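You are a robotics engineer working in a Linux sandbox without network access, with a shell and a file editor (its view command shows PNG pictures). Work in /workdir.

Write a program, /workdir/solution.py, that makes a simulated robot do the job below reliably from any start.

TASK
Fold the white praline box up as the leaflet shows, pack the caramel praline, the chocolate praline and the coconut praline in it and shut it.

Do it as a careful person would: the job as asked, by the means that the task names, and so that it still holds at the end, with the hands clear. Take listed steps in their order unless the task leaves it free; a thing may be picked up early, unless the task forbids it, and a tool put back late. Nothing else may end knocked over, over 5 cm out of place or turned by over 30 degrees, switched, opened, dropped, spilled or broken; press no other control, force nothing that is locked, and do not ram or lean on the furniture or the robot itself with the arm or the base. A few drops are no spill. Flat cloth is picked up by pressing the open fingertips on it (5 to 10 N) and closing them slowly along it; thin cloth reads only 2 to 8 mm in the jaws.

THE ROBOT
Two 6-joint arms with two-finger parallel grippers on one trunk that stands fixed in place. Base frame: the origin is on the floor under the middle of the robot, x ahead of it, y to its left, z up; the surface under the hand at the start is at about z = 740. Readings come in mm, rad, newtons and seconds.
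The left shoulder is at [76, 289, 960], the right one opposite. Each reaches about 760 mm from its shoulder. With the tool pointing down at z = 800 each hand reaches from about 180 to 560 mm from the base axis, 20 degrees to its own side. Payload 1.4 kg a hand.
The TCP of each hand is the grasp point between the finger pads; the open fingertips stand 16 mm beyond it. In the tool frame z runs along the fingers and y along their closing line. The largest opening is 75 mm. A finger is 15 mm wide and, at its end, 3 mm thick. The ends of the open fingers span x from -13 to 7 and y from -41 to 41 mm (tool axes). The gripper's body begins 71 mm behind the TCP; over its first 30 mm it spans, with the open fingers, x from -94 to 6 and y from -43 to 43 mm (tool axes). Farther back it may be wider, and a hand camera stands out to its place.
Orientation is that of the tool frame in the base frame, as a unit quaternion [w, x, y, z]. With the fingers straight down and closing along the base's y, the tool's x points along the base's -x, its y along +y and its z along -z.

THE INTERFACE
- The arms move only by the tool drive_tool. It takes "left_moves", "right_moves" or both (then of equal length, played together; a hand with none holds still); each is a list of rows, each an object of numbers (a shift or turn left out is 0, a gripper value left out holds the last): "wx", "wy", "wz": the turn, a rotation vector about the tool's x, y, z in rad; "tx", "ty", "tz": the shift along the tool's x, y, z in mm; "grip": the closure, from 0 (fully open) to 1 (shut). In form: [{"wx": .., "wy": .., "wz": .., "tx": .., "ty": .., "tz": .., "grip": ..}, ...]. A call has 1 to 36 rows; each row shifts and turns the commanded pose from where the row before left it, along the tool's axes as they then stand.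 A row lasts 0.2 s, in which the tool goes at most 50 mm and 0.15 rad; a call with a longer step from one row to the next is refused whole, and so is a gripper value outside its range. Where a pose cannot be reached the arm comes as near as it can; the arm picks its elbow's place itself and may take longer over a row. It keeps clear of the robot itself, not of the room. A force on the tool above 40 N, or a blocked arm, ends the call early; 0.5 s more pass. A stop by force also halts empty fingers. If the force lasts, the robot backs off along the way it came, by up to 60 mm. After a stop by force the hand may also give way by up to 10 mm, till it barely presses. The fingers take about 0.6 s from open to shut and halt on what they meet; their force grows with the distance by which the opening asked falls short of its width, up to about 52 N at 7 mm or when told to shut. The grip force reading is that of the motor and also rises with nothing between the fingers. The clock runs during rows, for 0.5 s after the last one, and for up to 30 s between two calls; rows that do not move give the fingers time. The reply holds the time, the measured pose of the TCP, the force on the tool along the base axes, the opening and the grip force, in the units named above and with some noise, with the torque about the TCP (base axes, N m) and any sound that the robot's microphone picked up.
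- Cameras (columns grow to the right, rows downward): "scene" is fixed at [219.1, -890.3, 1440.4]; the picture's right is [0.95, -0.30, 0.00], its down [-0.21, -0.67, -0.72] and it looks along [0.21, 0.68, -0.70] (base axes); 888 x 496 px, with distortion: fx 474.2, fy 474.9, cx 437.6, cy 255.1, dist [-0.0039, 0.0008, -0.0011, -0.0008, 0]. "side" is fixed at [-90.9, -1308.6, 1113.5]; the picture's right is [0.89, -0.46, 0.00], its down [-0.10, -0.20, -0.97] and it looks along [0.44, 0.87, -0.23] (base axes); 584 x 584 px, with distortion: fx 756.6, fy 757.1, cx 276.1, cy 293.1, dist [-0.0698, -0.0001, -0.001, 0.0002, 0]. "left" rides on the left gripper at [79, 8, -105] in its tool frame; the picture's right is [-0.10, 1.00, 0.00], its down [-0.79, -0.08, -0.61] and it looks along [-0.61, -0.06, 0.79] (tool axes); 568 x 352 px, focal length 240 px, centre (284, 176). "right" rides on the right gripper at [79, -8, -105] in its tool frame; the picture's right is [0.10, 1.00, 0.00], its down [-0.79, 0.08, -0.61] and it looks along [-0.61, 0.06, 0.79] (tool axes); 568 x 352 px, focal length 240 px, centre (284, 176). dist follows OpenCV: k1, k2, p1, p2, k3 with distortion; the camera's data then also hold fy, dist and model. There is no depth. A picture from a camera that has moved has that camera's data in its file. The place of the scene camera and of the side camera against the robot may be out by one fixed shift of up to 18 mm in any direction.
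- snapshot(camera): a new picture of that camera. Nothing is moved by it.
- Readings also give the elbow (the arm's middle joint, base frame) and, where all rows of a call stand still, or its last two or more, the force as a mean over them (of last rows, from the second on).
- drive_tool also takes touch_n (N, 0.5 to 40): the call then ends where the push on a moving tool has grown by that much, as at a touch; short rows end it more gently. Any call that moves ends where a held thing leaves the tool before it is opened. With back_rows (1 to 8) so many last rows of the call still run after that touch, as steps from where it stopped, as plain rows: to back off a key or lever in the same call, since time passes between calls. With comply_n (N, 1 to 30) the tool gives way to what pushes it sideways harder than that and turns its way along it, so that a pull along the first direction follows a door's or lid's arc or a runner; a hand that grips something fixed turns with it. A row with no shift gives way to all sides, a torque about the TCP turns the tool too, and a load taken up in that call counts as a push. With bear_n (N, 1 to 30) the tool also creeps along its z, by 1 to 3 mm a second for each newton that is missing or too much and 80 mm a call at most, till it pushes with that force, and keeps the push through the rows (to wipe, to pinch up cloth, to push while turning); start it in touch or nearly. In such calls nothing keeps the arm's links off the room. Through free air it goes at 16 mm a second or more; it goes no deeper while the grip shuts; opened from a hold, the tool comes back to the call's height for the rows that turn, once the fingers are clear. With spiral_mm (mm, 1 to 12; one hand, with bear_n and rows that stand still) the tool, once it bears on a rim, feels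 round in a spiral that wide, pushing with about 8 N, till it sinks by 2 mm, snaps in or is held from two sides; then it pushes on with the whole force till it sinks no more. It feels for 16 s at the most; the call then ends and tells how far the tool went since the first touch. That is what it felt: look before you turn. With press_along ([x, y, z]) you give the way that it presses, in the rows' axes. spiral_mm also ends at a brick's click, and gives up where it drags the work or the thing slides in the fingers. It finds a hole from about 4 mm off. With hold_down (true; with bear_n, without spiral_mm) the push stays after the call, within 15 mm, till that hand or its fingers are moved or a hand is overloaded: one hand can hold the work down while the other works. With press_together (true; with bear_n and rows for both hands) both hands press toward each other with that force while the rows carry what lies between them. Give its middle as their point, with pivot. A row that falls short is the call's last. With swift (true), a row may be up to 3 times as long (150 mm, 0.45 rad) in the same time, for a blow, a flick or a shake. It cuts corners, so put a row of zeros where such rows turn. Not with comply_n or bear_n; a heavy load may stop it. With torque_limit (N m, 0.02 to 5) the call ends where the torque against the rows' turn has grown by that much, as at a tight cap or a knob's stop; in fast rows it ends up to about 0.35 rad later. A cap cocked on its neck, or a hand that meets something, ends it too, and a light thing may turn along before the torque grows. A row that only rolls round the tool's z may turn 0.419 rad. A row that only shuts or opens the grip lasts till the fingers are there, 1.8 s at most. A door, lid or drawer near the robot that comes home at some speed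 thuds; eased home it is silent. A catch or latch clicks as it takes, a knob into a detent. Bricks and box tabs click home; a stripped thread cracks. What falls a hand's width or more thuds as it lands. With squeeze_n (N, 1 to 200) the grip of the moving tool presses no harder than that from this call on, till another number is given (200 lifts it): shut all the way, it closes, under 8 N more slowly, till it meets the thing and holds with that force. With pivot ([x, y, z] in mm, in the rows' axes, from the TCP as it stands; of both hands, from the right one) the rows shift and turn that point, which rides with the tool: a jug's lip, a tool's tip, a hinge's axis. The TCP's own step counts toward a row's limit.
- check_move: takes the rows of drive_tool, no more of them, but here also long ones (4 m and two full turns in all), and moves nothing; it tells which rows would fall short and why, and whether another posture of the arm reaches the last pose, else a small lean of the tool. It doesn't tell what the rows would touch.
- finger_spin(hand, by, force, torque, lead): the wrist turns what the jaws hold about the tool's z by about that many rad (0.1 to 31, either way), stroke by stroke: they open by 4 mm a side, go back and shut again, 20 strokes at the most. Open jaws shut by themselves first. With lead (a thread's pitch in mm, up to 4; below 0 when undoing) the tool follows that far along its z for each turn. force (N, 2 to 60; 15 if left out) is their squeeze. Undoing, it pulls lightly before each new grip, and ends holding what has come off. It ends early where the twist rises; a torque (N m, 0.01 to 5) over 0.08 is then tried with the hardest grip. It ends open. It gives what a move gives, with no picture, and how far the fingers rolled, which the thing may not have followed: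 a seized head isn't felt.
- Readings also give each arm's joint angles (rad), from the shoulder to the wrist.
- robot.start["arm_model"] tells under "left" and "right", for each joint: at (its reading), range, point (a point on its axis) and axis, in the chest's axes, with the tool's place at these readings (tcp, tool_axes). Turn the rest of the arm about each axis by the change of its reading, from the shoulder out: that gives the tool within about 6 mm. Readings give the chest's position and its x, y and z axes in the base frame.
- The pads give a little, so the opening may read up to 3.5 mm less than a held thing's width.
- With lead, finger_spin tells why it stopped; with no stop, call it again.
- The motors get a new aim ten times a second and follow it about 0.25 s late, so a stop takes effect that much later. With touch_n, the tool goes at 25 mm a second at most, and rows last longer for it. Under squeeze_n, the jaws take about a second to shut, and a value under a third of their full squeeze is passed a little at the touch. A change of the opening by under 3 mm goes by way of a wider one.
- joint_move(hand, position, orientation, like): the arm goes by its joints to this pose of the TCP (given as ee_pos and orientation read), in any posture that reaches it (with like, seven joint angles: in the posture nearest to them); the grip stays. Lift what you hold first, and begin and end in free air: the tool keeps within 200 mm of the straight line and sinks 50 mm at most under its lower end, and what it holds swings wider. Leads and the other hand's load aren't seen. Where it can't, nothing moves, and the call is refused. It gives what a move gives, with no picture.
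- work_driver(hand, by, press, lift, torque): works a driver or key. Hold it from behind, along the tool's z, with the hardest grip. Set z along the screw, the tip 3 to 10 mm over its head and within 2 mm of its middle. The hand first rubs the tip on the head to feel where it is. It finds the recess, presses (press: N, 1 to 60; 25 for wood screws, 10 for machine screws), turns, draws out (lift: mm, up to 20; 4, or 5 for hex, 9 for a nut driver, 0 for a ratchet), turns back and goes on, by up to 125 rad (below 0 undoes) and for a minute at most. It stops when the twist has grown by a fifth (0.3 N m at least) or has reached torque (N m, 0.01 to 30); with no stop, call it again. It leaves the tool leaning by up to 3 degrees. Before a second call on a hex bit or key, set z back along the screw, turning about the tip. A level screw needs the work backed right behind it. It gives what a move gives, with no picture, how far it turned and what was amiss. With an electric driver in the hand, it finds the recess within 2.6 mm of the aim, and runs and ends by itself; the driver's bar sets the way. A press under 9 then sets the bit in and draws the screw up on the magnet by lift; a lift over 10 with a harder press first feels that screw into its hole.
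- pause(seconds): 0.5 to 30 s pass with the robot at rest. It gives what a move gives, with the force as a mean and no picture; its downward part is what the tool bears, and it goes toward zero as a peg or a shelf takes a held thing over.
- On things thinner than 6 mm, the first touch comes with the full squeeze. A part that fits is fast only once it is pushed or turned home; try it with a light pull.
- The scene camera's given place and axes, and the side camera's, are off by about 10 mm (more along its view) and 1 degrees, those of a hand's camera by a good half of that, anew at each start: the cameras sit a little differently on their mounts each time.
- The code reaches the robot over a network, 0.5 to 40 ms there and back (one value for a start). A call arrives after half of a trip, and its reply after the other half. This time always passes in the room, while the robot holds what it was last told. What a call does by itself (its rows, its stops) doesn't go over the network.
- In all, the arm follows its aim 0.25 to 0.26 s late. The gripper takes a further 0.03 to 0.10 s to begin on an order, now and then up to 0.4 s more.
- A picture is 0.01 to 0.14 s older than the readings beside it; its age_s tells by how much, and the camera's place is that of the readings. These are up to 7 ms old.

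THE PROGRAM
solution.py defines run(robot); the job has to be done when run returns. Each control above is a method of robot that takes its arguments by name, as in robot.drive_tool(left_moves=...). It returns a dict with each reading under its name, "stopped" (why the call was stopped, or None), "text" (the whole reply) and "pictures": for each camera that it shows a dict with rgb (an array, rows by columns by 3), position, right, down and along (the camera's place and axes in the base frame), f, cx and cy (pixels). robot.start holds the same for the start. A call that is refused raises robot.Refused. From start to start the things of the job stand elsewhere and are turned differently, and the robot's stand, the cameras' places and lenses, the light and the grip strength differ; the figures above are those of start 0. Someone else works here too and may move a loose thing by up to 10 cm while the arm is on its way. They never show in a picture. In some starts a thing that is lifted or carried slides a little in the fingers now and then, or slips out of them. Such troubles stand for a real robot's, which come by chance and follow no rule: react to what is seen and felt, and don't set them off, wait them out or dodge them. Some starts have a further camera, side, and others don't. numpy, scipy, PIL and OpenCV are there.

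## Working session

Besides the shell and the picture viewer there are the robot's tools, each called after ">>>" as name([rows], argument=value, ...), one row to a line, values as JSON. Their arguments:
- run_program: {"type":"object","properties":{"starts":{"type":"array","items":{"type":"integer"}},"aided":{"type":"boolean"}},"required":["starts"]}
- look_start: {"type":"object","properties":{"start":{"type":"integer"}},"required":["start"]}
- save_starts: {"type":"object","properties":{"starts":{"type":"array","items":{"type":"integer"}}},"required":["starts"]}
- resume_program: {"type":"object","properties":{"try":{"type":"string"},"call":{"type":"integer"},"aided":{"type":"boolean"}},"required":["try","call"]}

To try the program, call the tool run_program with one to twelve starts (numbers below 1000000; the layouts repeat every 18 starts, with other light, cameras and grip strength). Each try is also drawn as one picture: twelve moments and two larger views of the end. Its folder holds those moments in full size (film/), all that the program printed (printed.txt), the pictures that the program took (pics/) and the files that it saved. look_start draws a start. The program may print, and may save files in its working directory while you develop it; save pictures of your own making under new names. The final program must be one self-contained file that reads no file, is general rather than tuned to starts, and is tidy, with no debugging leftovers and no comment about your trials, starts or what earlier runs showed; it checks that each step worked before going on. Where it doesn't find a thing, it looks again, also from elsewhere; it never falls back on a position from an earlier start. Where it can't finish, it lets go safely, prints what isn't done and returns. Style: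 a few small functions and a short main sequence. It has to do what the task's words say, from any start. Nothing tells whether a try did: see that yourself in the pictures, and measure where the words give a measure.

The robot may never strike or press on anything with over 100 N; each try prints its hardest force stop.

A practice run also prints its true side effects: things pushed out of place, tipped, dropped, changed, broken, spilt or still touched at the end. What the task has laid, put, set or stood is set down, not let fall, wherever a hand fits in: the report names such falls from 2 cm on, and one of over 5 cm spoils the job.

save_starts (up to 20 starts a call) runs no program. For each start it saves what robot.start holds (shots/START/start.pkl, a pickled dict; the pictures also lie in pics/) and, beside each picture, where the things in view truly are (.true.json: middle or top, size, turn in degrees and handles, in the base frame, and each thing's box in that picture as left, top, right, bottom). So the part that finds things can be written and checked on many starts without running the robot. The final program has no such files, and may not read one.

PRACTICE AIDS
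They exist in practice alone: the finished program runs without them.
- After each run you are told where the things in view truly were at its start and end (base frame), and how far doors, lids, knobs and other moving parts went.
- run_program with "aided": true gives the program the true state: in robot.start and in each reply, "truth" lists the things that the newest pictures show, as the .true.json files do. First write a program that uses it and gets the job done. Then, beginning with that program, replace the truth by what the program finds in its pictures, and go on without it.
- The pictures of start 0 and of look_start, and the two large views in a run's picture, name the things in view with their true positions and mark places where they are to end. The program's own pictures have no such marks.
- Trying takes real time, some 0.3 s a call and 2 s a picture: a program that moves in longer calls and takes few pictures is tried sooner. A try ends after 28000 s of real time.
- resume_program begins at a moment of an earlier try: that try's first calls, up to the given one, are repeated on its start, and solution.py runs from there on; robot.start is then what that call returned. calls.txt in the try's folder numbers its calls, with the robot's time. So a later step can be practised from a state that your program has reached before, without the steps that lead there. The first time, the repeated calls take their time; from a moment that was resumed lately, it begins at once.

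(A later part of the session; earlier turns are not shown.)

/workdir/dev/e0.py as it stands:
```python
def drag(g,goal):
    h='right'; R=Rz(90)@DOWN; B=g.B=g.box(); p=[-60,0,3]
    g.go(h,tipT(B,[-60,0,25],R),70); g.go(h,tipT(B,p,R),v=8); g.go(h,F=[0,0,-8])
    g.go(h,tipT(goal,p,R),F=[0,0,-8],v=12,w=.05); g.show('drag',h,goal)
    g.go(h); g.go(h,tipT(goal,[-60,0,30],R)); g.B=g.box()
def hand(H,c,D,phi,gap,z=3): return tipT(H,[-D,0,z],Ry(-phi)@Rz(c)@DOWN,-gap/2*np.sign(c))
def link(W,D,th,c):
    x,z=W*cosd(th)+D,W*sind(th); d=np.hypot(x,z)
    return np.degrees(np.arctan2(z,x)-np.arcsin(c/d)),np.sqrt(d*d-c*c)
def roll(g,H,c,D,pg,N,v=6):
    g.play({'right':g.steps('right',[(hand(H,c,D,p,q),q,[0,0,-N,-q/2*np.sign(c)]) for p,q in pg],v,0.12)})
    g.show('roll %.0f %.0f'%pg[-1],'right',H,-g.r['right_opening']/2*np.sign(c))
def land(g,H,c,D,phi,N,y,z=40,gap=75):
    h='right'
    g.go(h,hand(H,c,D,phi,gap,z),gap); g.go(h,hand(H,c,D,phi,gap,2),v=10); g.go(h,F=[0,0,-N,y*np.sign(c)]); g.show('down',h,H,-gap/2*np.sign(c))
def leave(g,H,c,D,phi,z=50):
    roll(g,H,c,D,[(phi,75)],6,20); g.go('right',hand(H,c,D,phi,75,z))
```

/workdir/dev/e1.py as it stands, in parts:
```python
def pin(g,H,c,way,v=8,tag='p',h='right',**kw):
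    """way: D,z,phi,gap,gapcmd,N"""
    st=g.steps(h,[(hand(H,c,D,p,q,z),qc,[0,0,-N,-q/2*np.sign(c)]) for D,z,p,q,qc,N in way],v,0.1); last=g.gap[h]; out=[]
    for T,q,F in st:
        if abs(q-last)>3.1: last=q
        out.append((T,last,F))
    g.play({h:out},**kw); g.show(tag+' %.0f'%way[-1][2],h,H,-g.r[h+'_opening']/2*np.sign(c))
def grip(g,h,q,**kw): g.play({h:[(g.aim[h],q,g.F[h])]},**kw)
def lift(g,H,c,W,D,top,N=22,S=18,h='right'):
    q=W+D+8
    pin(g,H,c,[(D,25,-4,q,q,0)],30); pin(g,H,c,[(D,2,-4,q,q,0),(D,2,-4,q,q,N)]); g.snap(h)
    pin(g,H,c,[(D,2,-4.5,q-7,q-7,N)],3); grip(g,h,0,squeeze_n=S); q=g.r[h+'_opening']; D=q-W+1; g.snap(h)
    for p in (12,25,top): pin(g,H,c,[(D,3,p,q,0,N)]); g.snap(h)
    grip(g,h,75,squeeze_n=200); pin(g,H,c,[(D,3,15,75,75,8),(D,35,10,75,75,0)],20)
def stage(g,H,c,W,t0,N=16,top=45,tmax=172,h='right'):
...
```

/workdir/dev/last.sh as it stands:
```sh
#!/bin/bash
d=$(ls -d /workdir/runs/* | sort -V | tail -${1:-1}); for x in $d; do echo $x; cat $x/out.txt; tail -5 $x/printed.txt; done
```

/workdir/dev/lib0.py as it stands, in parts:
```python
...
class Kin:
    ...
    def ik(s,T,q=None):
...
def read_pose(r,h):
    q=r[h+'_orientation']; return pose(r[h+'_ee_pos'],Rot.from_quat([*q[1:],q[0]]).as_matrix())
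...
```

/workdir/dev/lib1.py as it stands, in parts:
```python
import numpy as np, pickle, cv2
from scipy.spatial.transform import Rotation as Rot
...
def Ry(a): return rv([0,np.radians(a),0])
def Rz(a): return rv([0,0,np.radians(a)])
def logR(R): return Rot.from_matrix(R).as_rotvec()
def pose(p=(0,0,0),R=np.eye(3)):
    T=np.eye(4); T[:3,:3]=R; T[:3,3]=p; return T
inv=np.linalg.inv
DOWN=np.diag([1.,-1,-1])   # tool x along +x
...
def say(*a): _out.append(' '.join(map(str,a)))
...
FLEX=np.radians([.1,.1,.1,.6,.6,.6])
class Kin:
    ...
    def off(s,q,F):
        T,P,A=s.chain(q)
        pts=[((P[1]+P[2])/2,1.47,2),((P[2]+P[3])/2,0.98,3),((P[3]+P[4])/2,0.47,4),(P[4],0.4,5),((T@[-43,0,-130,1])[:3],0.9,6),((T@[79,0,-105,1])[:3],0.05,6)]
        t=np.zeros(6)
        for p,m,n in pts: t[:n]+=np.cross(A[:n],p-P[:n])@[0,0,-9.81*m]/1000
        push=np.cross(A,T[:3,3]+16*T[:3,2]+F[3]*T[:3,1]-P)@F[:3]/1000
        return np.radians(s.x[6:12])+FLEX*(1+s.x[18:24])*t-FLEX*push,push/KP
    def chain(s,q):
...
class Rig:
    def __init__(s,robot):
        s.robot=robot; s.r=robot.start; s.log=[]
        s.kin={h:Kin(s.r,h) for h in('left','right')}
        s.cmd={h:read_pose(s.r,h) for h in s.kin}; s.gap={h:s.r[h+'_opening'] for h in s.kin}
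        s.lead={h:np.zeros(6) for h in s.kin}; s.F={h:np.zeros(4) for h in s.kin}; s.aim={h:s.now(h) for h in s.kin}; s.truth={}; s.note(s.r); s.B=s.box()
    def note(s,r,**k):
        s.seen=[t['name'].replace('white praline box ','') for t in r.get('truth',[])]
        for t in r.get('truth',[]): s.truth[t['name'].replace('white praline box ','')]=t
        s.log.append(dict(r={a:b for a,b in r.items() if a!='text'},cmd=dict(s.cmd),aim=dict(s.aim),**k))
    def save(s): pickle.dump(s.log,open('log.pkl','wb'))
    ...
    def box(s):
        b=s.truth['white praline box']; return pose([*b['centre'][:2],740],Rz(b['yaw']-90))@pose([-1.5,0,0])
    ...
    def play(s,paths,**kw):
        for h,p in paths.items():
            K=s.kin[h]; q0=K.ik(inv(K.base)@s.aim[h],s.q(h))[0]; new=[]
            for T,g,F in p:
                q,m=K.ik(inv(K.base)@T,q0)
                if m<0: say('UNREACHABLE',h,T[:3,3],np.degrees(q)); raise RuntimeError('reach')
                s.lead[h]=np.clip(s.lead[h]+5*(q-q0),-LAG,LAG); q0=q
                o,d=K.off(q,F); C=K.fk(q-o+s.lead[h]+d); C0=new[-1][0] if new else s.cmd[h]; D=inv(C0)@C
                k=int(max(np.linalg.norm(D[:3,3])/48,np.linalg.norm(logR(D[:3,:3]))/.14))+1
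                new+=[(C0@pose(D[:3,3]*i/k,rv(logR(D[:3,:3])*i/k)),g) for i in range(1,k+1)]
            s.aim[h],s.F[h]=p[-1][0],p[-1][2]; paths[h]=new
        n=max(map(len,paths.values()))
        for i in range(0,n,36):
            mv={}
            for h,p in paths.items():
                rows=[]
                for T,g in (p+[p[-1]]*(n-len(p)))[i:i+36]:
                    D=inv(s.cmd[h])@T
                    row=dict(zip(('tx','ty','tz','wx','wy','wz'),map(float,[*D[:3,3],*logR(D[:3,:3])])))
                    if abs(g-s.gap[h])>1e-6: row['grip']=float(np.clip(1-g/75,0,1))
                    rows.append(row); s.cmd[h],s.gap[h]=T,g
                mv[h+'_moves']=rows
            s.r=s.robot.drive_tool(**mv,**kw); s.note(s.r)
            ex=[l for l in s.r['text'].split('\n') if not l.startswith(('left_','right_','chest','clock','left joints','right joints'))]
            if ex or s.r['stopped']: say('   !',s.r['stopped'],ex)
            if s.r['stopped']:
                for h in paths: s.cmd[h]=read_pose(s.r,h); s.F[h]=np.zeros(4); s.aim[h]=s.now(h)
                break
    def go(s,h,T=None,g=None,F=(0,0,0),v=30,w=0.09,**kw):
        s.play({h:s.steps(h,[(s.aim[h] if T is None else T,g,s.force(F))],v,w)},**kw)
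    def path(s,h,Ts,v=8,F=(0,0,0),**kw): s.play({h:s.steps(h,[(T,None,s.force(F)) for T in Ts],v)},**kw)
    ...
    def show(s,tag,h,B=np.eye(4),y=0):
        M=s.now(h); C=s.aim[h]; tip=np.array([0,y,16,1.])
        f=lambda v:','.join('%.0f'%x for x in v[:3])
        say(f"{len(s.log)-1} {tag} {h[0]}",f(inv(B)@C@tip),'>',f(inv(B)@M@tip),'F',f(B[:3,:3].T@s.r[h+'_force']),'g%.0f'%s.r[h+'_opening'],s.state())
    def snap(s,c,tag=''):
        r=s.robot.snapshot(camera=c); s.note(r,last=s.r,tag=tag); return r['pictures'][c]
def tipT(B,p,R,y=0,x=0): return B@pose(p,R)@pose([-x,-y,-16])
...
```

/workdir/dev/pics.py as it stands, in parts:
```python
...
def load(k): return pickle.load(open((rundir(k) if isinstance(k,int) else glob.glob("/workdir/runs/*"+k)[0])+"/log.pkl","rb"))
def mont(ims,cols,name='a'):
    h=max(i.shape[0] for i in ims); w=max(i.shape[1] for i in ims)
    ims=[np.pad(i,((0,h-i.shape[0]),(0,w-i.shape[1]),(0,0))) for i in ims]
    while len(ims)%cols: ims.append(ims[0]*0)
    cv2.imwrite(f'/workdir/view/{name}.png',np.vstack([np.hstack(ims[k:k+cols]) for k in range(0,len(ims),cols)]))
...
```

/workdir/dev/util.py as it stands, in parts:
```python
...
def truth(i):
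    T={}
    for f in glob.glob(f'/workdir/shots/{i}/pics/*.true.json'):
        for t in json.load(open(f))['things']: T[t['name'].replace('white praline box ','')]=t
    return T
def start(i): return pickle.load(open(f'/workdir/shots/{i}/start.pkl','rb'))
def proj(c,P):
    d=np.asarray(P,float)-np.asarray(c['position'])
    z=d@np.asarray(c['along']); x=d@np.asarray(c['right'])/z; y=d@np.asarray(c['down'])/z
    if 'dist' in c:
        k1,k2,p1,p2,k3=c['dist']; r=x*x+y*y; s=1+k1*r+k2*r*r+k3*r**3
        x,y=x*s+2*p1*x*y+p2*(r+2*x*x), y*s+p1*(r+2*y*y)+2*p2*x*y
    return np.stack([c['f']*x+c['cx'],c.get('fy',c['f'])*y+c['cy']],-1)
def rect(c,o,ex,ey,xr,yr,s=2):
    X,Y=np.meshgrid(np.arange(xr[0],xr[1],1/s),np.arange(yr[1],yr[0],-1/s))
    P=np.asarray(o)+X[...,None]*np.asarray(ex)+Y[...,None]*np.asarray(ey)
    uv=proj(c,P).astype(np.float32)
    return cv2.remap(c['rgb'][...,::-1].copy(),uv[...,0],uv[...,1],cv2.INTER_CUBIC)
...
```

>>> run_program(starts=[13], aided=true)

```text
start 13: the program crashed; ended at 2 s after 1 calls; force stops 0; side effects: none; picture: runs/014_start13/film.png
truly, at the start (base frame, mm): white praline box middle [404.0, -51.0, 741.0], turned 179.0 degrees; caramel praline middle [478.0, 294.0, 758.0], turned -86.0 degrees; white praline box inside top [404.0, -53.0, 743.0], turned 179.0 degrees; chocolate praline middle [398.0, 289.0, 758.0], turned -46.0 degrees; coconut praline middle [318.0, 283.0, 758.0], turned -6.0 degrees; white praline box right side middle [283.0, -50.0, 741.0], turned to 0.0 degrees (shut 90.0, open 0.0); praline board middle [398.0, 289.0, 745.0], turned 94.0 degrees; white praline box right front ear middle [284.0, 78.0, 741.0], turned to -0.0 degrees (shut 90.0, open 0.0); white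 praline box right back ear middle [281.0, -176.0, 741.0], turned to 0.0 degrees (shut 90.0, open 0.0); white praline box inner wall middle [406.0, 132.0, 741.0], turned to 0.0 degrees (shut 90.0, open 0.0); white praline box front wall middle [405.0, 76.0, 741.0], turned to -0.0 degrees (shut 90.0, open 0.0); white praline box wall top middle [406.0, 104.0, 741.0], turned to -0.0 degrees (shut 90.0, open 0.0); white praline box back wall middle [403.0, -178.0, 741.0], turned to -0.0 degrees (shut 90.0, open 0.0); white praline box left side middle [526.0, -52.0, 741.0], turned to 0.0 degrees (shut 90.0, open 0.0); white praline box right lid wing middle [290.0, -301.0, 741.0], turned to 0.0 degrees (shut 90.0, open 0.0); white praline box left front ear middle [527.0, 75.0, 741.0], turned to -0.0 degrees (shut 90.0, open 0.0)
truly, at the end (base frame, mm): white praline box middle [404.0, -51.0, 741.0], turned 179.0 degrees; caramel praline middle [478.0, 294.0, 758.0], turned -86.0 degrees; white praline box inside top [404.0, -53.0, 743.0], turned 179.0 degrees; chocolate praline middle [398.0, 289.0, 758.0], turned -46.0 degrees; coconut praline middle [318.0, 283.0, 758.0], turned -6.0 degrees; white praline box right side middle [283.0, -50.0, 741.0], turned to 0.0 degrees (shut 90.0, open 0.0); white praline box right front ear middle [284.0, 78.0, 741.0], turned to -0.0 degrees (shut 90.0, open 0.0); white praline box right back ear middle [281.0, -176.0, 741.0], turned to 0.0 degrees (shut 90.0, open 0.0); white praline box front wall middle [405.0, 76.0, 741.0], turned to -0.0 degrees (shut 90.0, open 0.0); white praline box wall top middle [406.0, 104.0, 741.0], turned to -0.0 degrees (shut 90.0, open 0.0); white praline box back wall middle [403.0, -178.0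, 741.0], turned to -0.0 degrees (shut 90.0, open 0.0); praline board middle [398.0, 289.0, 745.0], turned 94.0 degrees; white praline box inner wall middle [406.0, 132.0, 741.0], turned to 0.0 degrees (shut 90.0, open 0.0); white praline box left side middle [526.0, -52.0, 741.0], turned to 0.0 degrees (shut 90.0, open 0.0); white praline box right lid wing middle [290.0, -301.0, 741.0], turned to 0.0 degrees (shut 90.0, open 0.0); white praline box left front ear middle [527.0, 75.0, 741.0], turned to -0.0 degrees (shut 90.0, open 0.0)
truly, parts that move: white praline box right side turns from 90 (shut) to 0 (open) degrees: 0 at the start, 0 to 0 on the way, 0 at the end; white praline box right front ear turns from 90 (shut) to 0 (open) degrees: -0 at the start, -0 to -0 on the way, -0 at the end; white praline box right back ear turns from 90 (shut) to 0 (open) degrees: 0 at the start, 0 to 0 on the way, 0 at the end; white praline box inner wall turns from 90 (shut) to 0 (open) degrees: 0 at the start, 0 to 0 on the way, 0 at the end; white praline box front wall turns from 90 (shut) to 0 (open) degrees: -0 at the start, -0 to -0 on the way, -0 at the end; white praline box wall top turns from 90 (shut) to 0 (open) degrees: -0 at the start, -0 to -0 on the way, -0 at the end; white praline box back wall turns from 90 (shut) to 0 (open) degrees: -0 at the start, -0 to -0 on the way, -0 at the end; white praline box left side turns from 90 (shut) to 0 (open) degrees: 0 at the start, 0 to 0 on the way, 0 at the end
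Traceback (most recent call last):
  File "solution.py", line 125, in run
    try: main(g)
         ~~~~^^^
  File "solution.py", line 174, in main
    lift(g,HH(),c,50,6,40)
    ~~~~^^^^^^^^^^^^^^^^^^
  File "solution.py", line 155, in lift
    pin(g,H,c,[(D,25,-4,q,q,0)],30); pin(g,H,c,[(D,2,-4,q,q,0),(D,2,-4,q,q,N)]); g.snap(h)
    ~~~^^^^^^^^^^^^^^^^^^^^^^^^^^^^
  File "solution.py", line 151, in pin
    g.play({h:out},**kw); g.show(tag+' %.0f'%way[-1][2],h,H,-g.r[h+'_opening']/2*np.sign(c))
    ~~~~~~^^^^^^^^^^^^^^
  File "solution.py", line 88, in play
    if m<0: say('UNREACHABLE',h,T[:3,3],np.degrees(q)); raise RuntimeError('reach')
                                                        ^^^^^^^^^^^^^^^^^^^^^^^^^^^
RuntimeError: reach
```

```bash
cd /workdir/dev; ./last.sh
```

```text
/workdir/runs/014_start13
UNREACHABLE right [494.8 -69.3 800.4] [ 30.6  93.1  14.3 464.2  87.3 -47.3]
    ~~~~~~^^^^^^^^^^^^^^
  File "solution.py", line 88, in play
    if m<0: say('UNREACHABLE',h,T[:3,3],np.degrees(q)); raise RuntimeError('reach')
                                                        ^^^^^^^^^^^^^^^^^^^^^^^^^^^
RuntimeError: reach
```

```bash
cd /workdir/dev; cat > /tmp/lay.py <<'E'
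import sys; sys.path.insert(0,'/workdir/dev')
from util import *; from pics import mont
ims=[]
for i in range(18):
    T=truth(i); b=T['white praline box']; s=start(i); bd=T.get('praline board',{'centre':[0,0],'yaw':0})
    print(i,b['centre'][:2],b['yaw']-90,'board',bd['centre'][:2],bd['yaw'],'hands',np.round(s['left_ee_pos']),np.round(s['right_ee_pos']),'scene',np.round(s['pictures']['scene']['position']))
    im=rect(s['pictures']['scene'],[0,0,740],[0,-1,0],[1,0,0],(-550,900),(50,950),0.25); cv2.putText(im,str(i),(4,16),0,.6,(0,255,0),2)
    for x in range(100,900,100): cv2.line(im,(0,int((950-x)*.25)),(8,int((950-x)*.25)),(0,255,0))
    for y in(300,-300): cv2.circle(im,(int((550-y)*.25),int(890*.25)),int(535*.25),(255,255,0),1)
    ims.append(im)
mont(ims,4)
E
python3 /tmp/lay.py
```

```text
0 [493.0, -252.0] 64.0 board [436.0, 128.0] 20.0 hands [323.  86. 954.] [ 295. -154. 1025.] scene [ 219. -890. 1440.]
1 [390.0, -150.0] -267.0 board [352.0, 202.0] -145.0 hands [309. 245. 996.] [270. -50. 983.] scene [ 836.   99. 1632.]
2 [312.0, -199.0] 62.0 board [401.0, 118.0] 92.0 hands [321.  99. 953.] [ 300. -144. 1014.] scene [ -33. -734. 1507.]
3 [288.0, -202.0] -254.0 board [346.0, 187.0] -174.0 hands [ 304.  138. 1020.] [ 312. -114.  953.] scene [ -24. -888. 1360.]
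4 [483.0, -75.0] 78.0 board [662.0, 227.0] 94.0 hands [326. 221. 952.] [270. -33. 954.] scene [ 327. -840. 1859.]
5 [434.0, -189.0] 61.0 board [0, 0] 0 hands [271. 446. 971.] [ 306. -134.  998.] scene [ -94.  264. 1696.]
6 [424.0, -199.0] 63.0 board [362.0, 123.0] 129.0 hands [356. 176. 953.] [ 295. -157.  978.] scene [-168.  300. 1386.]
7 [386.0, -9.0] 82.0 board [419.0, 259.0] -104.0 hands [302. 259. 987.] [273. -11. 954.] scene [-587. 1484. 2070.]
8 [498.0, -171.0] 68.0 board [0, 0] 0 hands [249. 480. 985.] [ 308. -128.  974.] scene [ 270. -699. 1628.]
9 [430.0, -209.0] -242.0 board [470.0, 90.0] -90.0 hands [319.  96. 954.] [ 346. -191.  953.] scene [ 247. -999. 1344.]
10 [467.0, -289.0] -260.0 board [0, 0] 0 hands [ 286.  429. 1004.] [ 334. -257.  953.] scene [  60.  661. 1962.]
11 [497.0, -98.0] 87.0 board [0, 0] 0 hands [288. 566. 955.] [324. -86. 953.] scene [  156. -1064.  1587.]
12 [491.0, -151.0] 75.0 board [431.0, 183.0] 66.0 hands [320. 533. 954.] [262. -73. 976.] scene [ 268. -654. 1652.]
13 [404.0, -51.0] 89.0 board [398.0, 289.0] 94.0 hands [348. 292. 952.] [269. -35. 954.] scene [  393. -1088.  1532.]
14 [473.0, -218.0] 86.0 board [0, 0] 0 hands [332. 520. 954.] [ 356. -170.  954.] scene [  -61. -1347.  1983.]
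15 [421.0, -200.0] 80.0 board [325.0, 197.0] 149.0 hands [310. 123. 954.] [ 258.  -87. 1001.] scene [ -58. -837. 1392.]
16 [393.0, -98.0] 60.0 board [296.0, 269.0] 171.0 hands [341. 206. 953.] [258. -75. 992.] scene [-264. -923. 1640.]
17 [444.0, -284.0] 72.0 board [346.0, 117.0] -175.0 hands [268.  47. 954.] [ 357. -257.  953.] scene [  123. -1115.  1764.]
```

View /workdir/view/a.png

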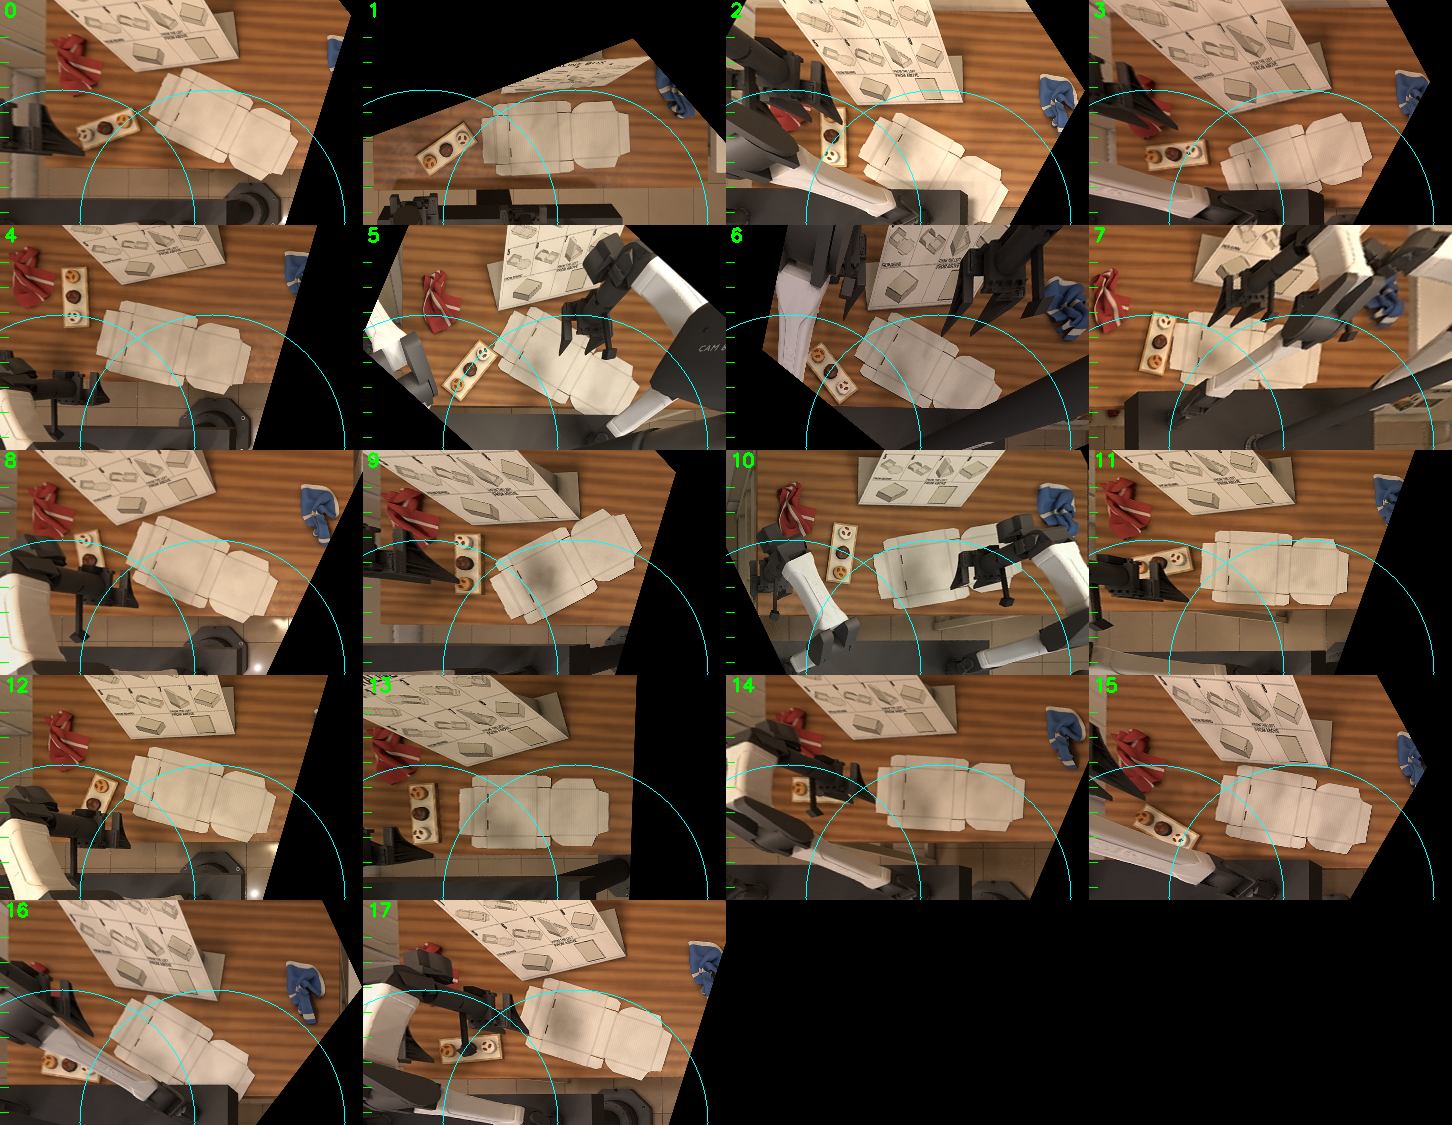

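```bash
cd /workdir/dev; cat > e.py <<'E'
def slide(g,p,d,yaw,N,k,v=10,gap=75,c=90,tilt=0):
    h='right'; R=Rz(c)@Ry(tilt)@DOWN; B=g.B=g.box(); p=np.array([*p,3.]); P=(B@[*p,1])[:3]
    G=pose([*d,0])@pose(P,Rz(yaw))@pose(-P)@B; u=B[:3,:3].T@[*d,0]/np.hypot(*d)
    g.go(h,tipT(B,p+[0,0,20],R),gap); g.go(h,tipT(B,p,R),v=8); g.go(h,F=[0,0,-N]); g.go(h,F=u*k*N+[0,0,-N])
    g.go(h,tipT(G,p,R),F=u*k*N+[0,0,-N],v=v,w=.05); g.show('drag',h,G)
    g.go(h,F=[0,0,-N/2]); g.go(h,tipT(G,p+[0,0,25],R)); say('want',d,yaw,'N',N,'got',(g.box()@[*p,1])[:2]-P[:2],np.degrees(logR((inv(B)@g.box())[:3,:3]))[2].round())
def main(g):
    h='right'; g.go('left',pose([0,200,0])@g.aim['left']); c=-90; name='left side'
    slide(g,(-60,0),(0,-60),0,5,.6); slide(g,(-60,0),(-20,-60),0,10,.6); slide(g,(-250,0),(60,0),15,4,.6); slide(g,(-250,0),(-60,0),-15,8,.6);  slide(g,(-60,0),(-20,-60),0,6,.6,gap=0,tilt=-20)
    HH=lambda:g.box()@pose([-20,-96.5,0],Rz(-90))
    lift(g,HH(),c,50,6,40)
    for i in range(3):
        t0=g.truth[name]['now']
        if t0<5: return
        stage(g,HH(),c,50,t0)
    for i in range(2):
        g.r=g.robot.pause(seconds=5); g.note(g.r); g.show('wait',h,g.B)
E
cat lib1.py e0.py e1.py e.py > ../solution.py
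```

```text
(no output)
```

>>> run_program(starts=[13], aided=true)

```text
start 13: the program ran to its end; ended at 103 s after 82 calls; force stops 0; side effects: none; picture: runs/015_start13/film.png
truly, at the start (base frame, mm): white praline box middle [404.0, -51.0, 741.0], turned 179.0 degrees; caramel praline middle [478.0, 294.0, 758.0], turned -86.0 degrees; white praline box inside top [404.0, -53.0, 743.0], turned 179.0 degrees; chocolate praline middle [398.0, 289.0, 758.0], turned -46.0 degrees; coconut praline middle [318.0, 283.0, 758.0], turned -6.0 degrees; white praline box right side middle [283.0, -50.0, 741.0], turned to 0.0 degrees (shut 90.0, open 0.0); praline board middle [398.0, 289.0, 745.0], turned 94.0 degrees; white praline box right front ear middle [284.0, 78.0, 741.0], turned to -0.0 degrees (shut 90.0, open 0.0); white praline box right back ear middle [281.0, -176.0, 741.0], turned to 0.0 degrees (shut 90.0, open 0.0); white praline box inner wall middle [406.0, 132.0, 741.0], turned to 0.0 degrees (shut 90.0, open 0.0); white praline box front wall middle [405.0, 76.0, 741.0], turned to -0.0 degrees (shut 90.0, open 0.0); white praline box wall top middle [406.0, 104.0, 741.0], turned to -0.0 degrees (shut 90.0, open 0.0); white praline box back wall middle [403.0, -178.0, 741.0], turned to -0.0 degrees (shut 90.0, open 0.0); white praline box left side middle [526.0, -52.0, 741.0], turned to 0.0 degrees (shut 90.0, open 0.0); white praline box right lid wing middle [290.0, -301.0, 741.0], turned to 0.0 degrees (shut 90.0, open 0.0); white praline box left front ear middle [527.0, 75.0, 741.0], turned to -0.0 degrees (shut 90.0, open 0.0)
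truly, at the end (base frame, mm): white praline box middle [374.0, -180.0, 741.0], turned 175.0 degrees; caramel praline middle [478.0, 294.0, 758.0], turned -86.0 degrees; white praline box inside top [373.0, -181.0, 743.0], turned 175.0 degrees; chocolate praline middle [398.0, 289.0, 758.0], turned -46.0 degrees; coconut praline middle [318.0, 283.0, 758.0], turned -6.0 degrees; white praline box left side middle [494.0, -191.0, 746.0], turned to 9.5 degrees (shut 90.0, open 0.0); white praline box left back ear middle [483.0, -316.0, 746.0], turned to 0.8 degrees (shut 90.0, open 0.0); white praline box left front ear middle [506.0, -64.0, 746.0], turned to 0.2 degrees (shut 90.0, open 0.0); white praline box back wall middle [362.0, -306.0, 741.0], turned to -0.0 degrees (shut 90.0, open 0.0); white praline box front wall middle [385.0, -53.0, 742.0], turned to 0.2 degrees (shut 90.0, open 0.0); white praline box wall top middle [388.0, -25.0, 742.0], turned to -0.0 degrees (shut 90.0, open 0.0); white praline box right side middle [252.0, -169.0, 742.0], turned to 0.3 degrees (shut 90.0, open 0.0); white praline box inner wall middle [390.0, 3.0, 742.0], turned to -0.0 degrees (shut 90.0, open 0.0); white praline box left lid wing middle [462.0, -441.0, 742.0], turned to 0.8 degrees (shut 90.0, open 0.0); white praline box right back ear middle [241.0, -294.0, 742.0], turned to 0.3 degrees (shut 90.0, open 0.0); white praline box lid middle [351.0, -427.0, 741.0], turned to -0.0 degrees (shut 90.0, open 0.0)
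truly, parts that move: white praline box right side turns from 90 (shut) to 0 (open) degrees: 0 at the start, 0 to 0.3 on the way, 0.3 at the end; white praline box right front ear turns from 90 (shut) to 0 (open) degrees: -0 at the start, -0 to 0.2 on the way, 0.2 at the end; white praline box right back ear turns from 90 (shut) to 0 (open) degrees: 0 at the start, 0 to 0.3 on the way, 0.3 at the end; white praline box inner wall turns from 90 (shut) to 0 (open) degrees: 0 at the start, 0 to 0 on the way, -0 at the end; white praline box front wall turns from 90 (shut) to 0 (open) degrees: -0 at the start, -0 to 0.3 on the way, 0.2 at the end; white praline box wall top turns from 90 (shut) to 0 (open) degrees: -0 at the start, -0 to -0 on the way, -0 at the end; white praline box back wall turns from 90 (shut) to 0 (open) degrees: -0 at the start, -0 to 1.4 on the way, -0 at the end; white praline box left side turns from 90 (shut) to 0 (open) degrees: 0 at the start, 0 to 43.7 on the way, 9.5 at the end
```

```bash
cd /workdir/dev; ./last.sh
```

```text
/workdir/runs/015_start13
6 drag r -60,0,3 > -62,-2,5 F 4,-0,5 g75 | 405,-87,741 y179 t0 
want (0, -60) 0 N 5 got [  1. -36.] 0.0
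13 drag r -60,0,3 > -59,-4,6 F 6,-5,10 g75 | 393,-129,741 y177 t0 
want (-20, -60) 0 N 10 got [-14.1 -41.9] -2.0
20 drag r -250,0,3 > -250,1,4 F 3,10,5 g75 | 410,-128,742 y-178 t0 
want (60, 0) 15 N 4 got [38.9  0.8] 5.0
27 drag r -250,0,3 > -252,-1,5 F 0,-11,8 g75 | 390,-128,741 y176 t0 
want (-60, 0) -15 N 8 got [-46.3   0.5] -6.0
34 drag r -60,-0,3 > -62,0,7 F 5,-6,5 g0 | 371,-180,741 y175 t0 
want (-20, -60) 0 N 6 got [-20.1 -51.9] -1.0
37 p -4 r -6,-0,25 > -7,2,22 F 4,2,-2 g64 | 371,-180,741 y175 t0 
38 p -4 r -6,-0,2 > -5,2,8 F -5,-1,27 g64 | 371,-180,741 y175 t0 
40 p -4 r -6,-0,2 > 1,2,8 F 4,2,23 g57 | 372,-180,741 y174 t0 
43 p 12 r -0,-0,3 > 5,2,8 F 5,2,22 g49 | 374,-180,741 y175 t0 LS17
45 p 25 r 1,-0,4 > 7,2,10 F 2,0,20 g46 | 374,-180,741 y175 t0 LS29
47 p 40 r 1,-0,4 > 7,3,11 F 3,2,21 g46 | 374,-180,741 y175 t0 LS44
   ! stopped in row 1 (right hand): the arm was blocked (hand on something outside); the commanded pose is now the measured one ['stops so far: 1', 'stopped in row 1 (right hand): the arm was blocked (hand on something outside); the commanded pose is now the measured one']
   ! None ['stops so far: 1']
50 p 10 r -1,-0,35 > -13,-2,26 F -9,-3,1 g75 | 373,-180,741 y175 t0 LS15
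   ! None ['stops so far: 1']
51 p 0 r -22,0,26 > -33,-1,19 F -7,-3,2 g75 | 373,-180,741 y175 t0 LS14
   ! None ['stops so far: 1']
52 p 0 r -21,0,2 > -30,-1,8 F -2,1,25 g74 | 373,-180,749 y175 t5 LS4 LB1 BW1 LW1
to 79.2 [21.7  3.  43.7 60.4 59.4 16. ]
   ! None ['stops so far: 1']
54 p 18 r -23,0,3 > -25,-0,7 F 4,1,21 g71 | 373,-180,741 y175 t0 LS10 LB1 LW1
   ! None ['stops so far: 1']
56 p 38 r -22,0,3 > -25,0,8 F 1,1,19 g63 | 374,-180,741 y175 t0 LS10 LB1 LW1
   ! None ['stops so far: 1']
58 p 44 r -21,0,3 > -25,-1,8 F -2,1,23 g59 | 374,-180,741 y175 t0 LS10 LB1 LW1
   ! None ['stops so far: 1']
60 p 0 r -20,0,60 > -30,0,51 F 0,1,0 g72 | 373,-180,741 y175 t0 LS10 LB1 LW1
   ! None ['stops so far: 1']
61 p 0 r -19,0,21 > -31,-1,13 F 1,1,5 g72 | 373,-180,742 y175 t0 LS7 LB1 LW1
   ! None ['stops so far: 1']
62 p 0 r -19,0,2 > -30,-1,8 F -2,1,25 g72 | 373,-180,746 y175 t3 LS2 LB1 BW1 LW1
to 73.7 [20.7  3.  44.8 62.1 61.1 16. ]
   ! None ['stops so far: 1']
64 p 19 r -20,0,3 > -29,-0,7 F 2,2,20 g69 | 373,-180,741 y175 t0 LS10 LB1 LW1
   ! None ['stops so far: 1']
66 p 39 r -21,0,3 > -28,-1,9 F -2,1,21 g65 | 373,-180,741 y175 t0 LS10 LB1 LW1
   ! None ['stops so far: 1']
68 p 45 r -20,0,4 > -28,-1,8 F -5,0,26 g60 | 374,-180,741 y175 t0 LS10 LB1 LW1
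   ! None ['stops so far: 1']
70 p 0 r -20,0,60 > -30,-2,51 F -8,-3,1 g73 | 373,-180,741 y175 t0 LS10 LB1 LW1
   ! None ['stops so far: 1']
71 p 0 r -20,-0,21 > -33,-1,13 F -2,-1,4 g73 | 373,-180,741 y175 t0 LS8 LB1 LW1
   ! None ['stops so far: 1']
72 p 0 r -19,-0,2 > -30,-2,9 F -4,-1,24 g72 | 373,-180,746 y175 t3 LS3 LB1 BW1 LW1
to 73.6 [20.7  3.  44.8 62.1 61.1 16. ]
   ! None ['stops so far: 1']
74 p 19 r -20,-0,3 > -29,-1,7 F 2,2,21 g69 | 373,-180,741 y175 t0 LS10 LB1 LW1
   ! None ['stops so far: 1']
76 p 39 r -21,0,3 > -28,-3,8 F -3,2,23 g65 | 374,-180,741 y175 t0 LS10 LB1 LW1
   ! None ['stops so far: 1']
78 p 45 r -20,-0,4 > -29,-3,8 F -7,1,26 g60 | 374,-180,741 y175 t0 LS10 LB1 LW1
   ! None ['stops so far: 1']
80 p 0 r -19,-0,60 > -29,-0,51 F -9,-3,0 g72 | 374,-180,741 y175 t0 LS10 LB1 LW1
81 wait r -75,-100,60 > -74,-90,48 F -2,6,1 g72 | 374,-180,741 y175 t0 LS10 LB1 LW1
82 wait r -75,-100,60 > -74,-90,48 F -2,4,0 g72 | 374,-180,741 y175 t0 LS10 LB1 LW1
```

```bash
cd /workdir/dev; cat > /tmp/b.py <<'E'
import sys; sys.path.insert(0,'/workdir/dev')
from lib0 import *; from pics import load
for run in range(3,16):
    try: L=load(run)
    except Exception as e: continue
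    K=Kin(L[0]['r'],'right'); rows=[]
    for i,e in enumerate(L):
        r=e['r']
        if 'right_ee_pos' not in r or 'cmd' not in e: continue
        M=read_pose(r,'right'); C=e['cmd']['right']; q=np.array(r['right_joint angles'])[J]
        rows.append((np.linalg.norm(C[:3,3]-M[:3,3]),np.degrees(np.linalg.norm(logR(M[:3,:3].T@C[:3,:3]))),i,np.degrees(K.ik(C,q)[0]-q),r['stopped']))
    for k,x in enumerate(rows):
        if x[4] or (k+1<len(rows) and rows[k+1][4]) or x[0]==max(y[0] for y in rows): print(run,x[2],'%.0f mm %.0f deg'%x[:2],x[3],bool(x[4]))
E
python3 /tmp/b.py; python3 pics.py -1 3 480 39-48
```

```text
3 40 14 mm 2 deg [-0.8  1.1 -1.  -1.5  1.8 -1.2] False
4 8 18 mm 3 deg [-0.3 -1.5 -0.8 -0.9  1.6 -0.7] False
5 3 30 mm 1 deg [-0.2  3.7  1.1 -4.1  0.4 -0.4] False
6 5 26 mm 6 deg [-2.1  2.7 -0.5 -6.9  3.1 -1.1] False
7 6 21 mm 4 deg [-1.1  0.9 -1.3 -3.6  1.9 -1.4] False
8 8 29 mm 6 deg [-1.   0.4 -1.2 -4.4  2.8 -1.4] False
9 34 70 mm 6 deg [ -0.3   7.5   2.7 -14.4   0.9  -3.3] False
10 13 139 mm 25 deg [-0.3  7.   4.1 13.6 -7.6  3. ] False
11 16 111 mm 19 deg [-0.1  5.5  3.9  9.3 -6.5  2.2] False
11 17 120 mm 23 deg [ 0.1  4.5  3.7 14.3 -6.2  2.9] True
12 64 143 mm 21 deg [-0.4  9.6  4.4  6.5 -8.   2.3] False
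13 8 81 mm 19 deg [ 1.8  3.2  2.  12.4 -5.6  2.5] False
14 0 0 mm 0 deg [-0.   0.   0.   0.  -0.  -0.2] False
14 1 0 mm 0 deg [-0.   0.   0.   0.  -0.  -0.2] False
15 47 123 mm 22 deg [ 0.2  5.9  4.1 11.7 -6.2  2.9] False
15 49 151 mm 29 deg [ 0.2  6.3  4.4 17.5 -9.7  3.8] True
```

View /workdir/view/a.png

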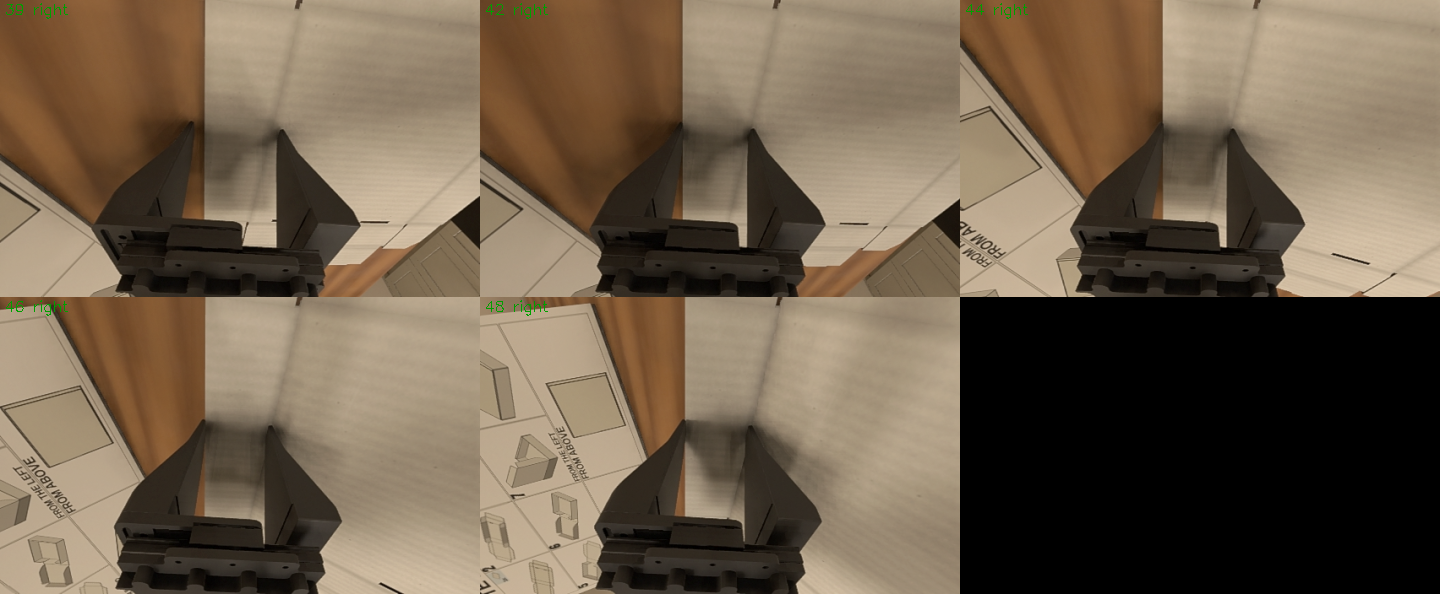

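```bash
cd /workdir/dev; python3 - <<'E'
s=open('lib1.py').read()
s=s.replace("-FLEX*push,","-.4*FLEX*push,").replace("'left joints',","'stops so','left joints',")
s=s.replace("cmd=dict(s.cmd),aim=dict(s.aim),**k))","cmd=dict(s.cmd),aim=dict(s.aim),gap=dict(s.gap),lead=dict(s.lead),F=dict(s.F),truth=dict(s.truth),**k))")
s=s.replace("s.kin={h:Kin(s.r,h)","S=pickle.loads(base64.b64decode(STATE)) if STATE else {}\n        s.kin={h:Kin(S.get('start',s.r),h)").replace("s.truth={}; s.note(s.r);","s.truth={}; s.__dict__.update(S); s.note(s.r,start={k:v for k,v in S.get('start',s.r).items() if k!='pictures'});")
s=s.replace("import numpy as np, pickle, cv2","import numpy as np, pickle, cv2, base64\nSTATE=None")
open('lib1.py','w').write(s)
s=open('e1.py').read()
s=s.replace("""    for p in (12,25,top): pin(g,H,c,[(D,3,p,q,0,N)]); g.snap(h)
    grip(g,h,75,squeeze_n=200); pin(g,H,c,[(D,3,15,75,75,8),(D,35,10,75,75,0)],20)""","""    pin(g,H,c,[(D,3,20,q,0,N),(D,3,top,q,0,14)]); g.snap(h); g.gap[h]=q
    pin(g,H,c,[(D,3,top,q+8,q+8,8),(D,3,15,70,70,6),(D,35,10,75,75,0)],20,squeeze_n=200)""")
open('e1.py','w').write(s)
E
cat > mk.py <<'E'
#!/usr/bin/env python3
import sys,pickle,base64,numpy as np; from pics import load
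src=''.join(open(f).read() for f in('lib1.py','e0.py','e1.py','e.py'))
if len(sys.argv)>1:
    L=load(sys.argv[1] if '_' in sys.argv[1] else int(sys.argv[1])); e=L[int(sys.argv[2])-L[0].get('n0',0)]
    S={k:e[k] for k in('cmd','aim','gap','lead','F','truth') if k in e}; S['start']=L[0].get('start') or {k:v for k,v in L[0]['r'].items() if k!='pictures'}
    S['log']=[dict(r={},start=S['start'])]*int(sys.argv[2])
    src+='\nSTATE=%r\n'%base64.b64encode(pickle.dumps(S))
open('../solution.py','w').write(src)
E
chmod +x mk.py; sed -i '/^    slide(g,(-60,0),(0,-60)/d; s/g.go(.left.,pose(\[0,200,0\])@g.aim\[.left.\]); //' e.py; ./mk.py 15 36; sed -n 34,38p ../runs/015_start13/calls.txt
```

```text
34 40.0 s drive_tool
35 41.0 s drive_tool
36 41.7 s drive_tool
37 45.4 s drive_tool
38 47.8 s drive_tool
```

>>> resume_program(try="015_start13", call=36, aided=true)

```text
start 13: the program ran to its end; ended at 102 s after 41 calls; force stops 0; side effects: none; picture: runs/016_start13/film.png
truly, at the start (base frame, mm): white praline box middle [404.0, -51.0, 741.0], turned 179.0 degrees; caramel praline middle [478.0, 294.0, 758.0], turned -86.0 degrees; white praline box inside top [404.0, -53.0, 743.0], turned 179.0 degrees; chocolate praline middle [398.0, 289.0, 758.0], turned -46.0 degrees; coconut praline middle [318.0, 283.0, 758.0], turned -6.0 degrees; white praline box right side middle [283.0, -50.0, 741.0], turned to 0.0 degrees (shut 90.0, open 0.0); praline board middle [398.0, 289.0, 745.0], turned 94.0 degrees; white praline box right front ear middle [284.0, 78.0, 741.0], turned to -0.0 degrees (shut 90.0, open 0.0); white praline box right back ear middle [281.0, -176.0, 741.0], turned to 0.0 degrees (shut 90.0, open 0.0); white praline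 box inner wall middle [406.0, 132.0, 741.0], turned to 0.0 degrees (shut 90.0, open 0.0); white praline box front wall middle [405.0, 76.0, 741.0], turned to -0.0 degrees (shut 90.0, open 0.0); white praline box wall top middle [406.0, 104.0, 741.0], turned to -0.0 degrees (shut 90.0, open 0.0); white praline box back wall middle [403.0, -178.0, 741.0], turned to -0.0 degrees (shut 90.0, open 0.0); white praline box left side middle [526.0, -52.0, 741.0], turned to 0.0 degrees (shut 90.0, open 0.0); white praline box right lid wing middle [290.0, -301.0, 741.0], turned to 0.0 degrees (shut 90.0, open 0.0); white praline box left front ear middle [527.0, 75.0, 741.0], turned to -0.0 degrees (shut 90.0, open 0.0)
truly, at the end (base frame, mm): white praline box middle [372.0, -180.0, 742.0], turned 175.0 degrees; caramel praline middle [478.0, 294.0, 758.0], turned -86.0 degrees; white praline box inside top [372.0, -181.0, 743.0], turned 175.0 degrees; chocolate praline middle [398.0, 289.0, 758.0], turned -46.0 degrees; coconut praline middle [318.0, 283.0, 758.0], turned -6.0 degrees; white praline box left side middle [492.0, -191.0, 749.0], turned to 18.5 degrees (shut 90.0, open 0.0); white praline box left back ear middle [480.0, -316.0, 750.0], turned to 0.3 degrees (shut 90.0, open 0.0); white praline box left front ear middle [504.0, -64.0, 749.0], turned to 0.0 degrees (shut 90.0, open 0.0); white praline box back wall middle [360.0, -306.0, 742.0], turned to -0.0 degrees (shut 90.0, open 0.0); white praline box front wall middle [384.0, -53.0, 742.0], turned to 0.2 degrees (shut 90.0, open 0.0); white praline box wall top middle [386.0, -25.0, 742.0], turned to -0.0 degrees (shut 90.0, open 0.0); white praline box left lid wing middle [460.0, -440.0, 742.0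], turned to 0.2 degrees (shut 90.0, open 0.0); white praline box inner wall middle [389.0, 3.0, 742.0], turned to 0.0 degrees (shut 90.0, open 0.0); white praline box right side middle [251.0, -168.0, 742.0], turned to 0.3 degrees (shut 90.0, open 0.0); white praline box lid middle [349.0, -427.0, 741.0], turned to 0.0 degrees (shut 90.0, open 0.0); white praline box right back ear middle [240.0, -294.0, 742.0], turned to 0.3 degrees (shut 90.0, open 0.0)
truly, parts that move: white praline box right side turns from 90 (shut) to 0 (open) degrees: 0 at the start, 0 to 0.3 on the way, 0.3 at the end; white praline box right front ear turns from 90 (shut) to 0 (open) degrees: -0 at the start, -0 to 0.2 on the way, 0.2 at the end; white praline box right back ear turns from 90 (shut) to 0 (open) degrees: 0 at the start, 0 to 0.3 on the way, 0.3 at the end; white praline box inner wall turns from 90 (shut) to 0 (open) degrees: 0 at the start, 0 to 0 on the way, 0 at the end; white praline box front wall turns from 90 (shut) to 0 (open) degrees: -0 at the start, -0 to 0.2 on the way, 0.2 at the end; white praline box wall top turns from 90 (shut) to 0 (open) degrees: -0 at the start, -0 to -0 on the way, -0 at the end; white praline box back wall turns from 90 (shut) to 0 (open) degrees: -0 at the start, -0 to 0.2 on the way, -0 at the end; white praline box left side turns from 90 (shut) to 0 (open) degrees: 0 at the start, 0 to 44.1 on the way, 18.5 at the end
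```

```bash
cd /workdir/dev; ./last.sh
```

```text
/workdir/runs/016_start13
37 p -4 r -6,-0,25 > -6,2,22 F 4,2,-2 g64 | 371,-180,741 y175 t0 
38 p -4 r -6,-0,2 > -6,2,5 F -2,0,25 g64 | 371,-180,741 y175 t0 
40 p -4 r -6,-0,2 > -0,3,4 F 3,1,21 g57 | 371,-180,741 y175 t0 
43 p 40 r 1,-0,4 > 4,3,6 F 2,0,11 g46 | 374,-180,741 y175 t0 LS44
45 p 10 r 1,-0,35 > -0,-1,35 F -2,0,-1 g72 | 374,-180,741 y175 t0 LS17
46 p 0 r -21,-0,28 > -21,-0,29 F 0,1,-0 g72 | 374,-180,741 y175 t0 LS17
47 p 0 r -21,-0,2 > -25,-1,3 F -5,-1,19 g72 | 374,-180,741 y175 t0 LS17
to 81.3 [22.3  3.  43.1 59.6 58.6 16. ]
49 p 18 r -22,-0,3 > -23,-1,5 F 3,1,15 g69 | 373,-180,741 y175 t0 LS30
51 p 37 r -22,-0,3 > -23,-1,6 F -0,0,15 g62 | 374,-180,741 y175 t0 LS19
53 p 43 r -21,-0,4 > -23,-2,5 F -4,-1,22 g58 | 374,-180,741 y175 t0 LS19
55 p 0 r -22,-0,60 > -22,-0,60 F -9,-4,1 g75 | 373,-180,741 y175 t0 LS19
56 p 0 r -23,-0,29 > -23,0,28 F 6,2,1 g75 | 373,-180,741 y175 t0 LS19
57 p 0 r -23,-0,2 > -24,0,3 F -2,-1,19 g75 | 373,-180,741 y175 t0 LS19
to 82.7 [22.6  3.  42.7 59.1 58.1 16. ]
59 p 18 r -22,-0,3 > -23,1,5 F 4,1,16 g68 | 373,-180,741 y175 t0 LS35
61 p 37 r -22,0,4 > -22,-0,6 F 1,0,14 g60 | 373,-180,741 y175 t0 LS18
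63 p 43 r -23,-0,3 > -23,-1,5 F -1,1,18 g60 | 373,-180,741 y175 t0 LS18
65 p 0 r -23,-0,60 > -24,-1,59 F -9,-2,-1 g75 | 373,-180,742 y175 t0 LS18
66 p 0 r -23,-0,29 > -23,-2,27 F -1,0,5 g75 | 373,-180,742 y175 t0 LS18
67 p 0 r -23,-0,2 > -24,-1,3 F -2,-1,20 g75 | 373,-180,741 y175 t0 LS18
to 82.3 [22.5  3.  42.8 59.2 58.2 16. ]
69 p 18 r -22,-0,3 > -22,-0,5 F 2,1,15 g68 | 372,-179,741 y175 t0 LS33
71 p 37 r -22,-0,3 > -22,-1,5 F 1,1,16 g60 | 373,-179,741 y175 t0 LS18
73 p 43 r -23,0,3 > -22,-2,5 F -0,0,20 g60 | 373,-179,741 y175 t0 LS18
75 p 0 r -22,-0,60 > -22,-1,60 F 2,2,1 g75 | 372,-180,742 y175 t0 LS18
76 wait r -20,-113,60 > -21,-113,59 F -0,3,-1 g75 | 372,-180,742 y175 t0 LS18
77 wait r -20,-113,60 > -21,-114,60 F -2,2,1 g75 | 372,-180,742 y175 t0 LS18
```

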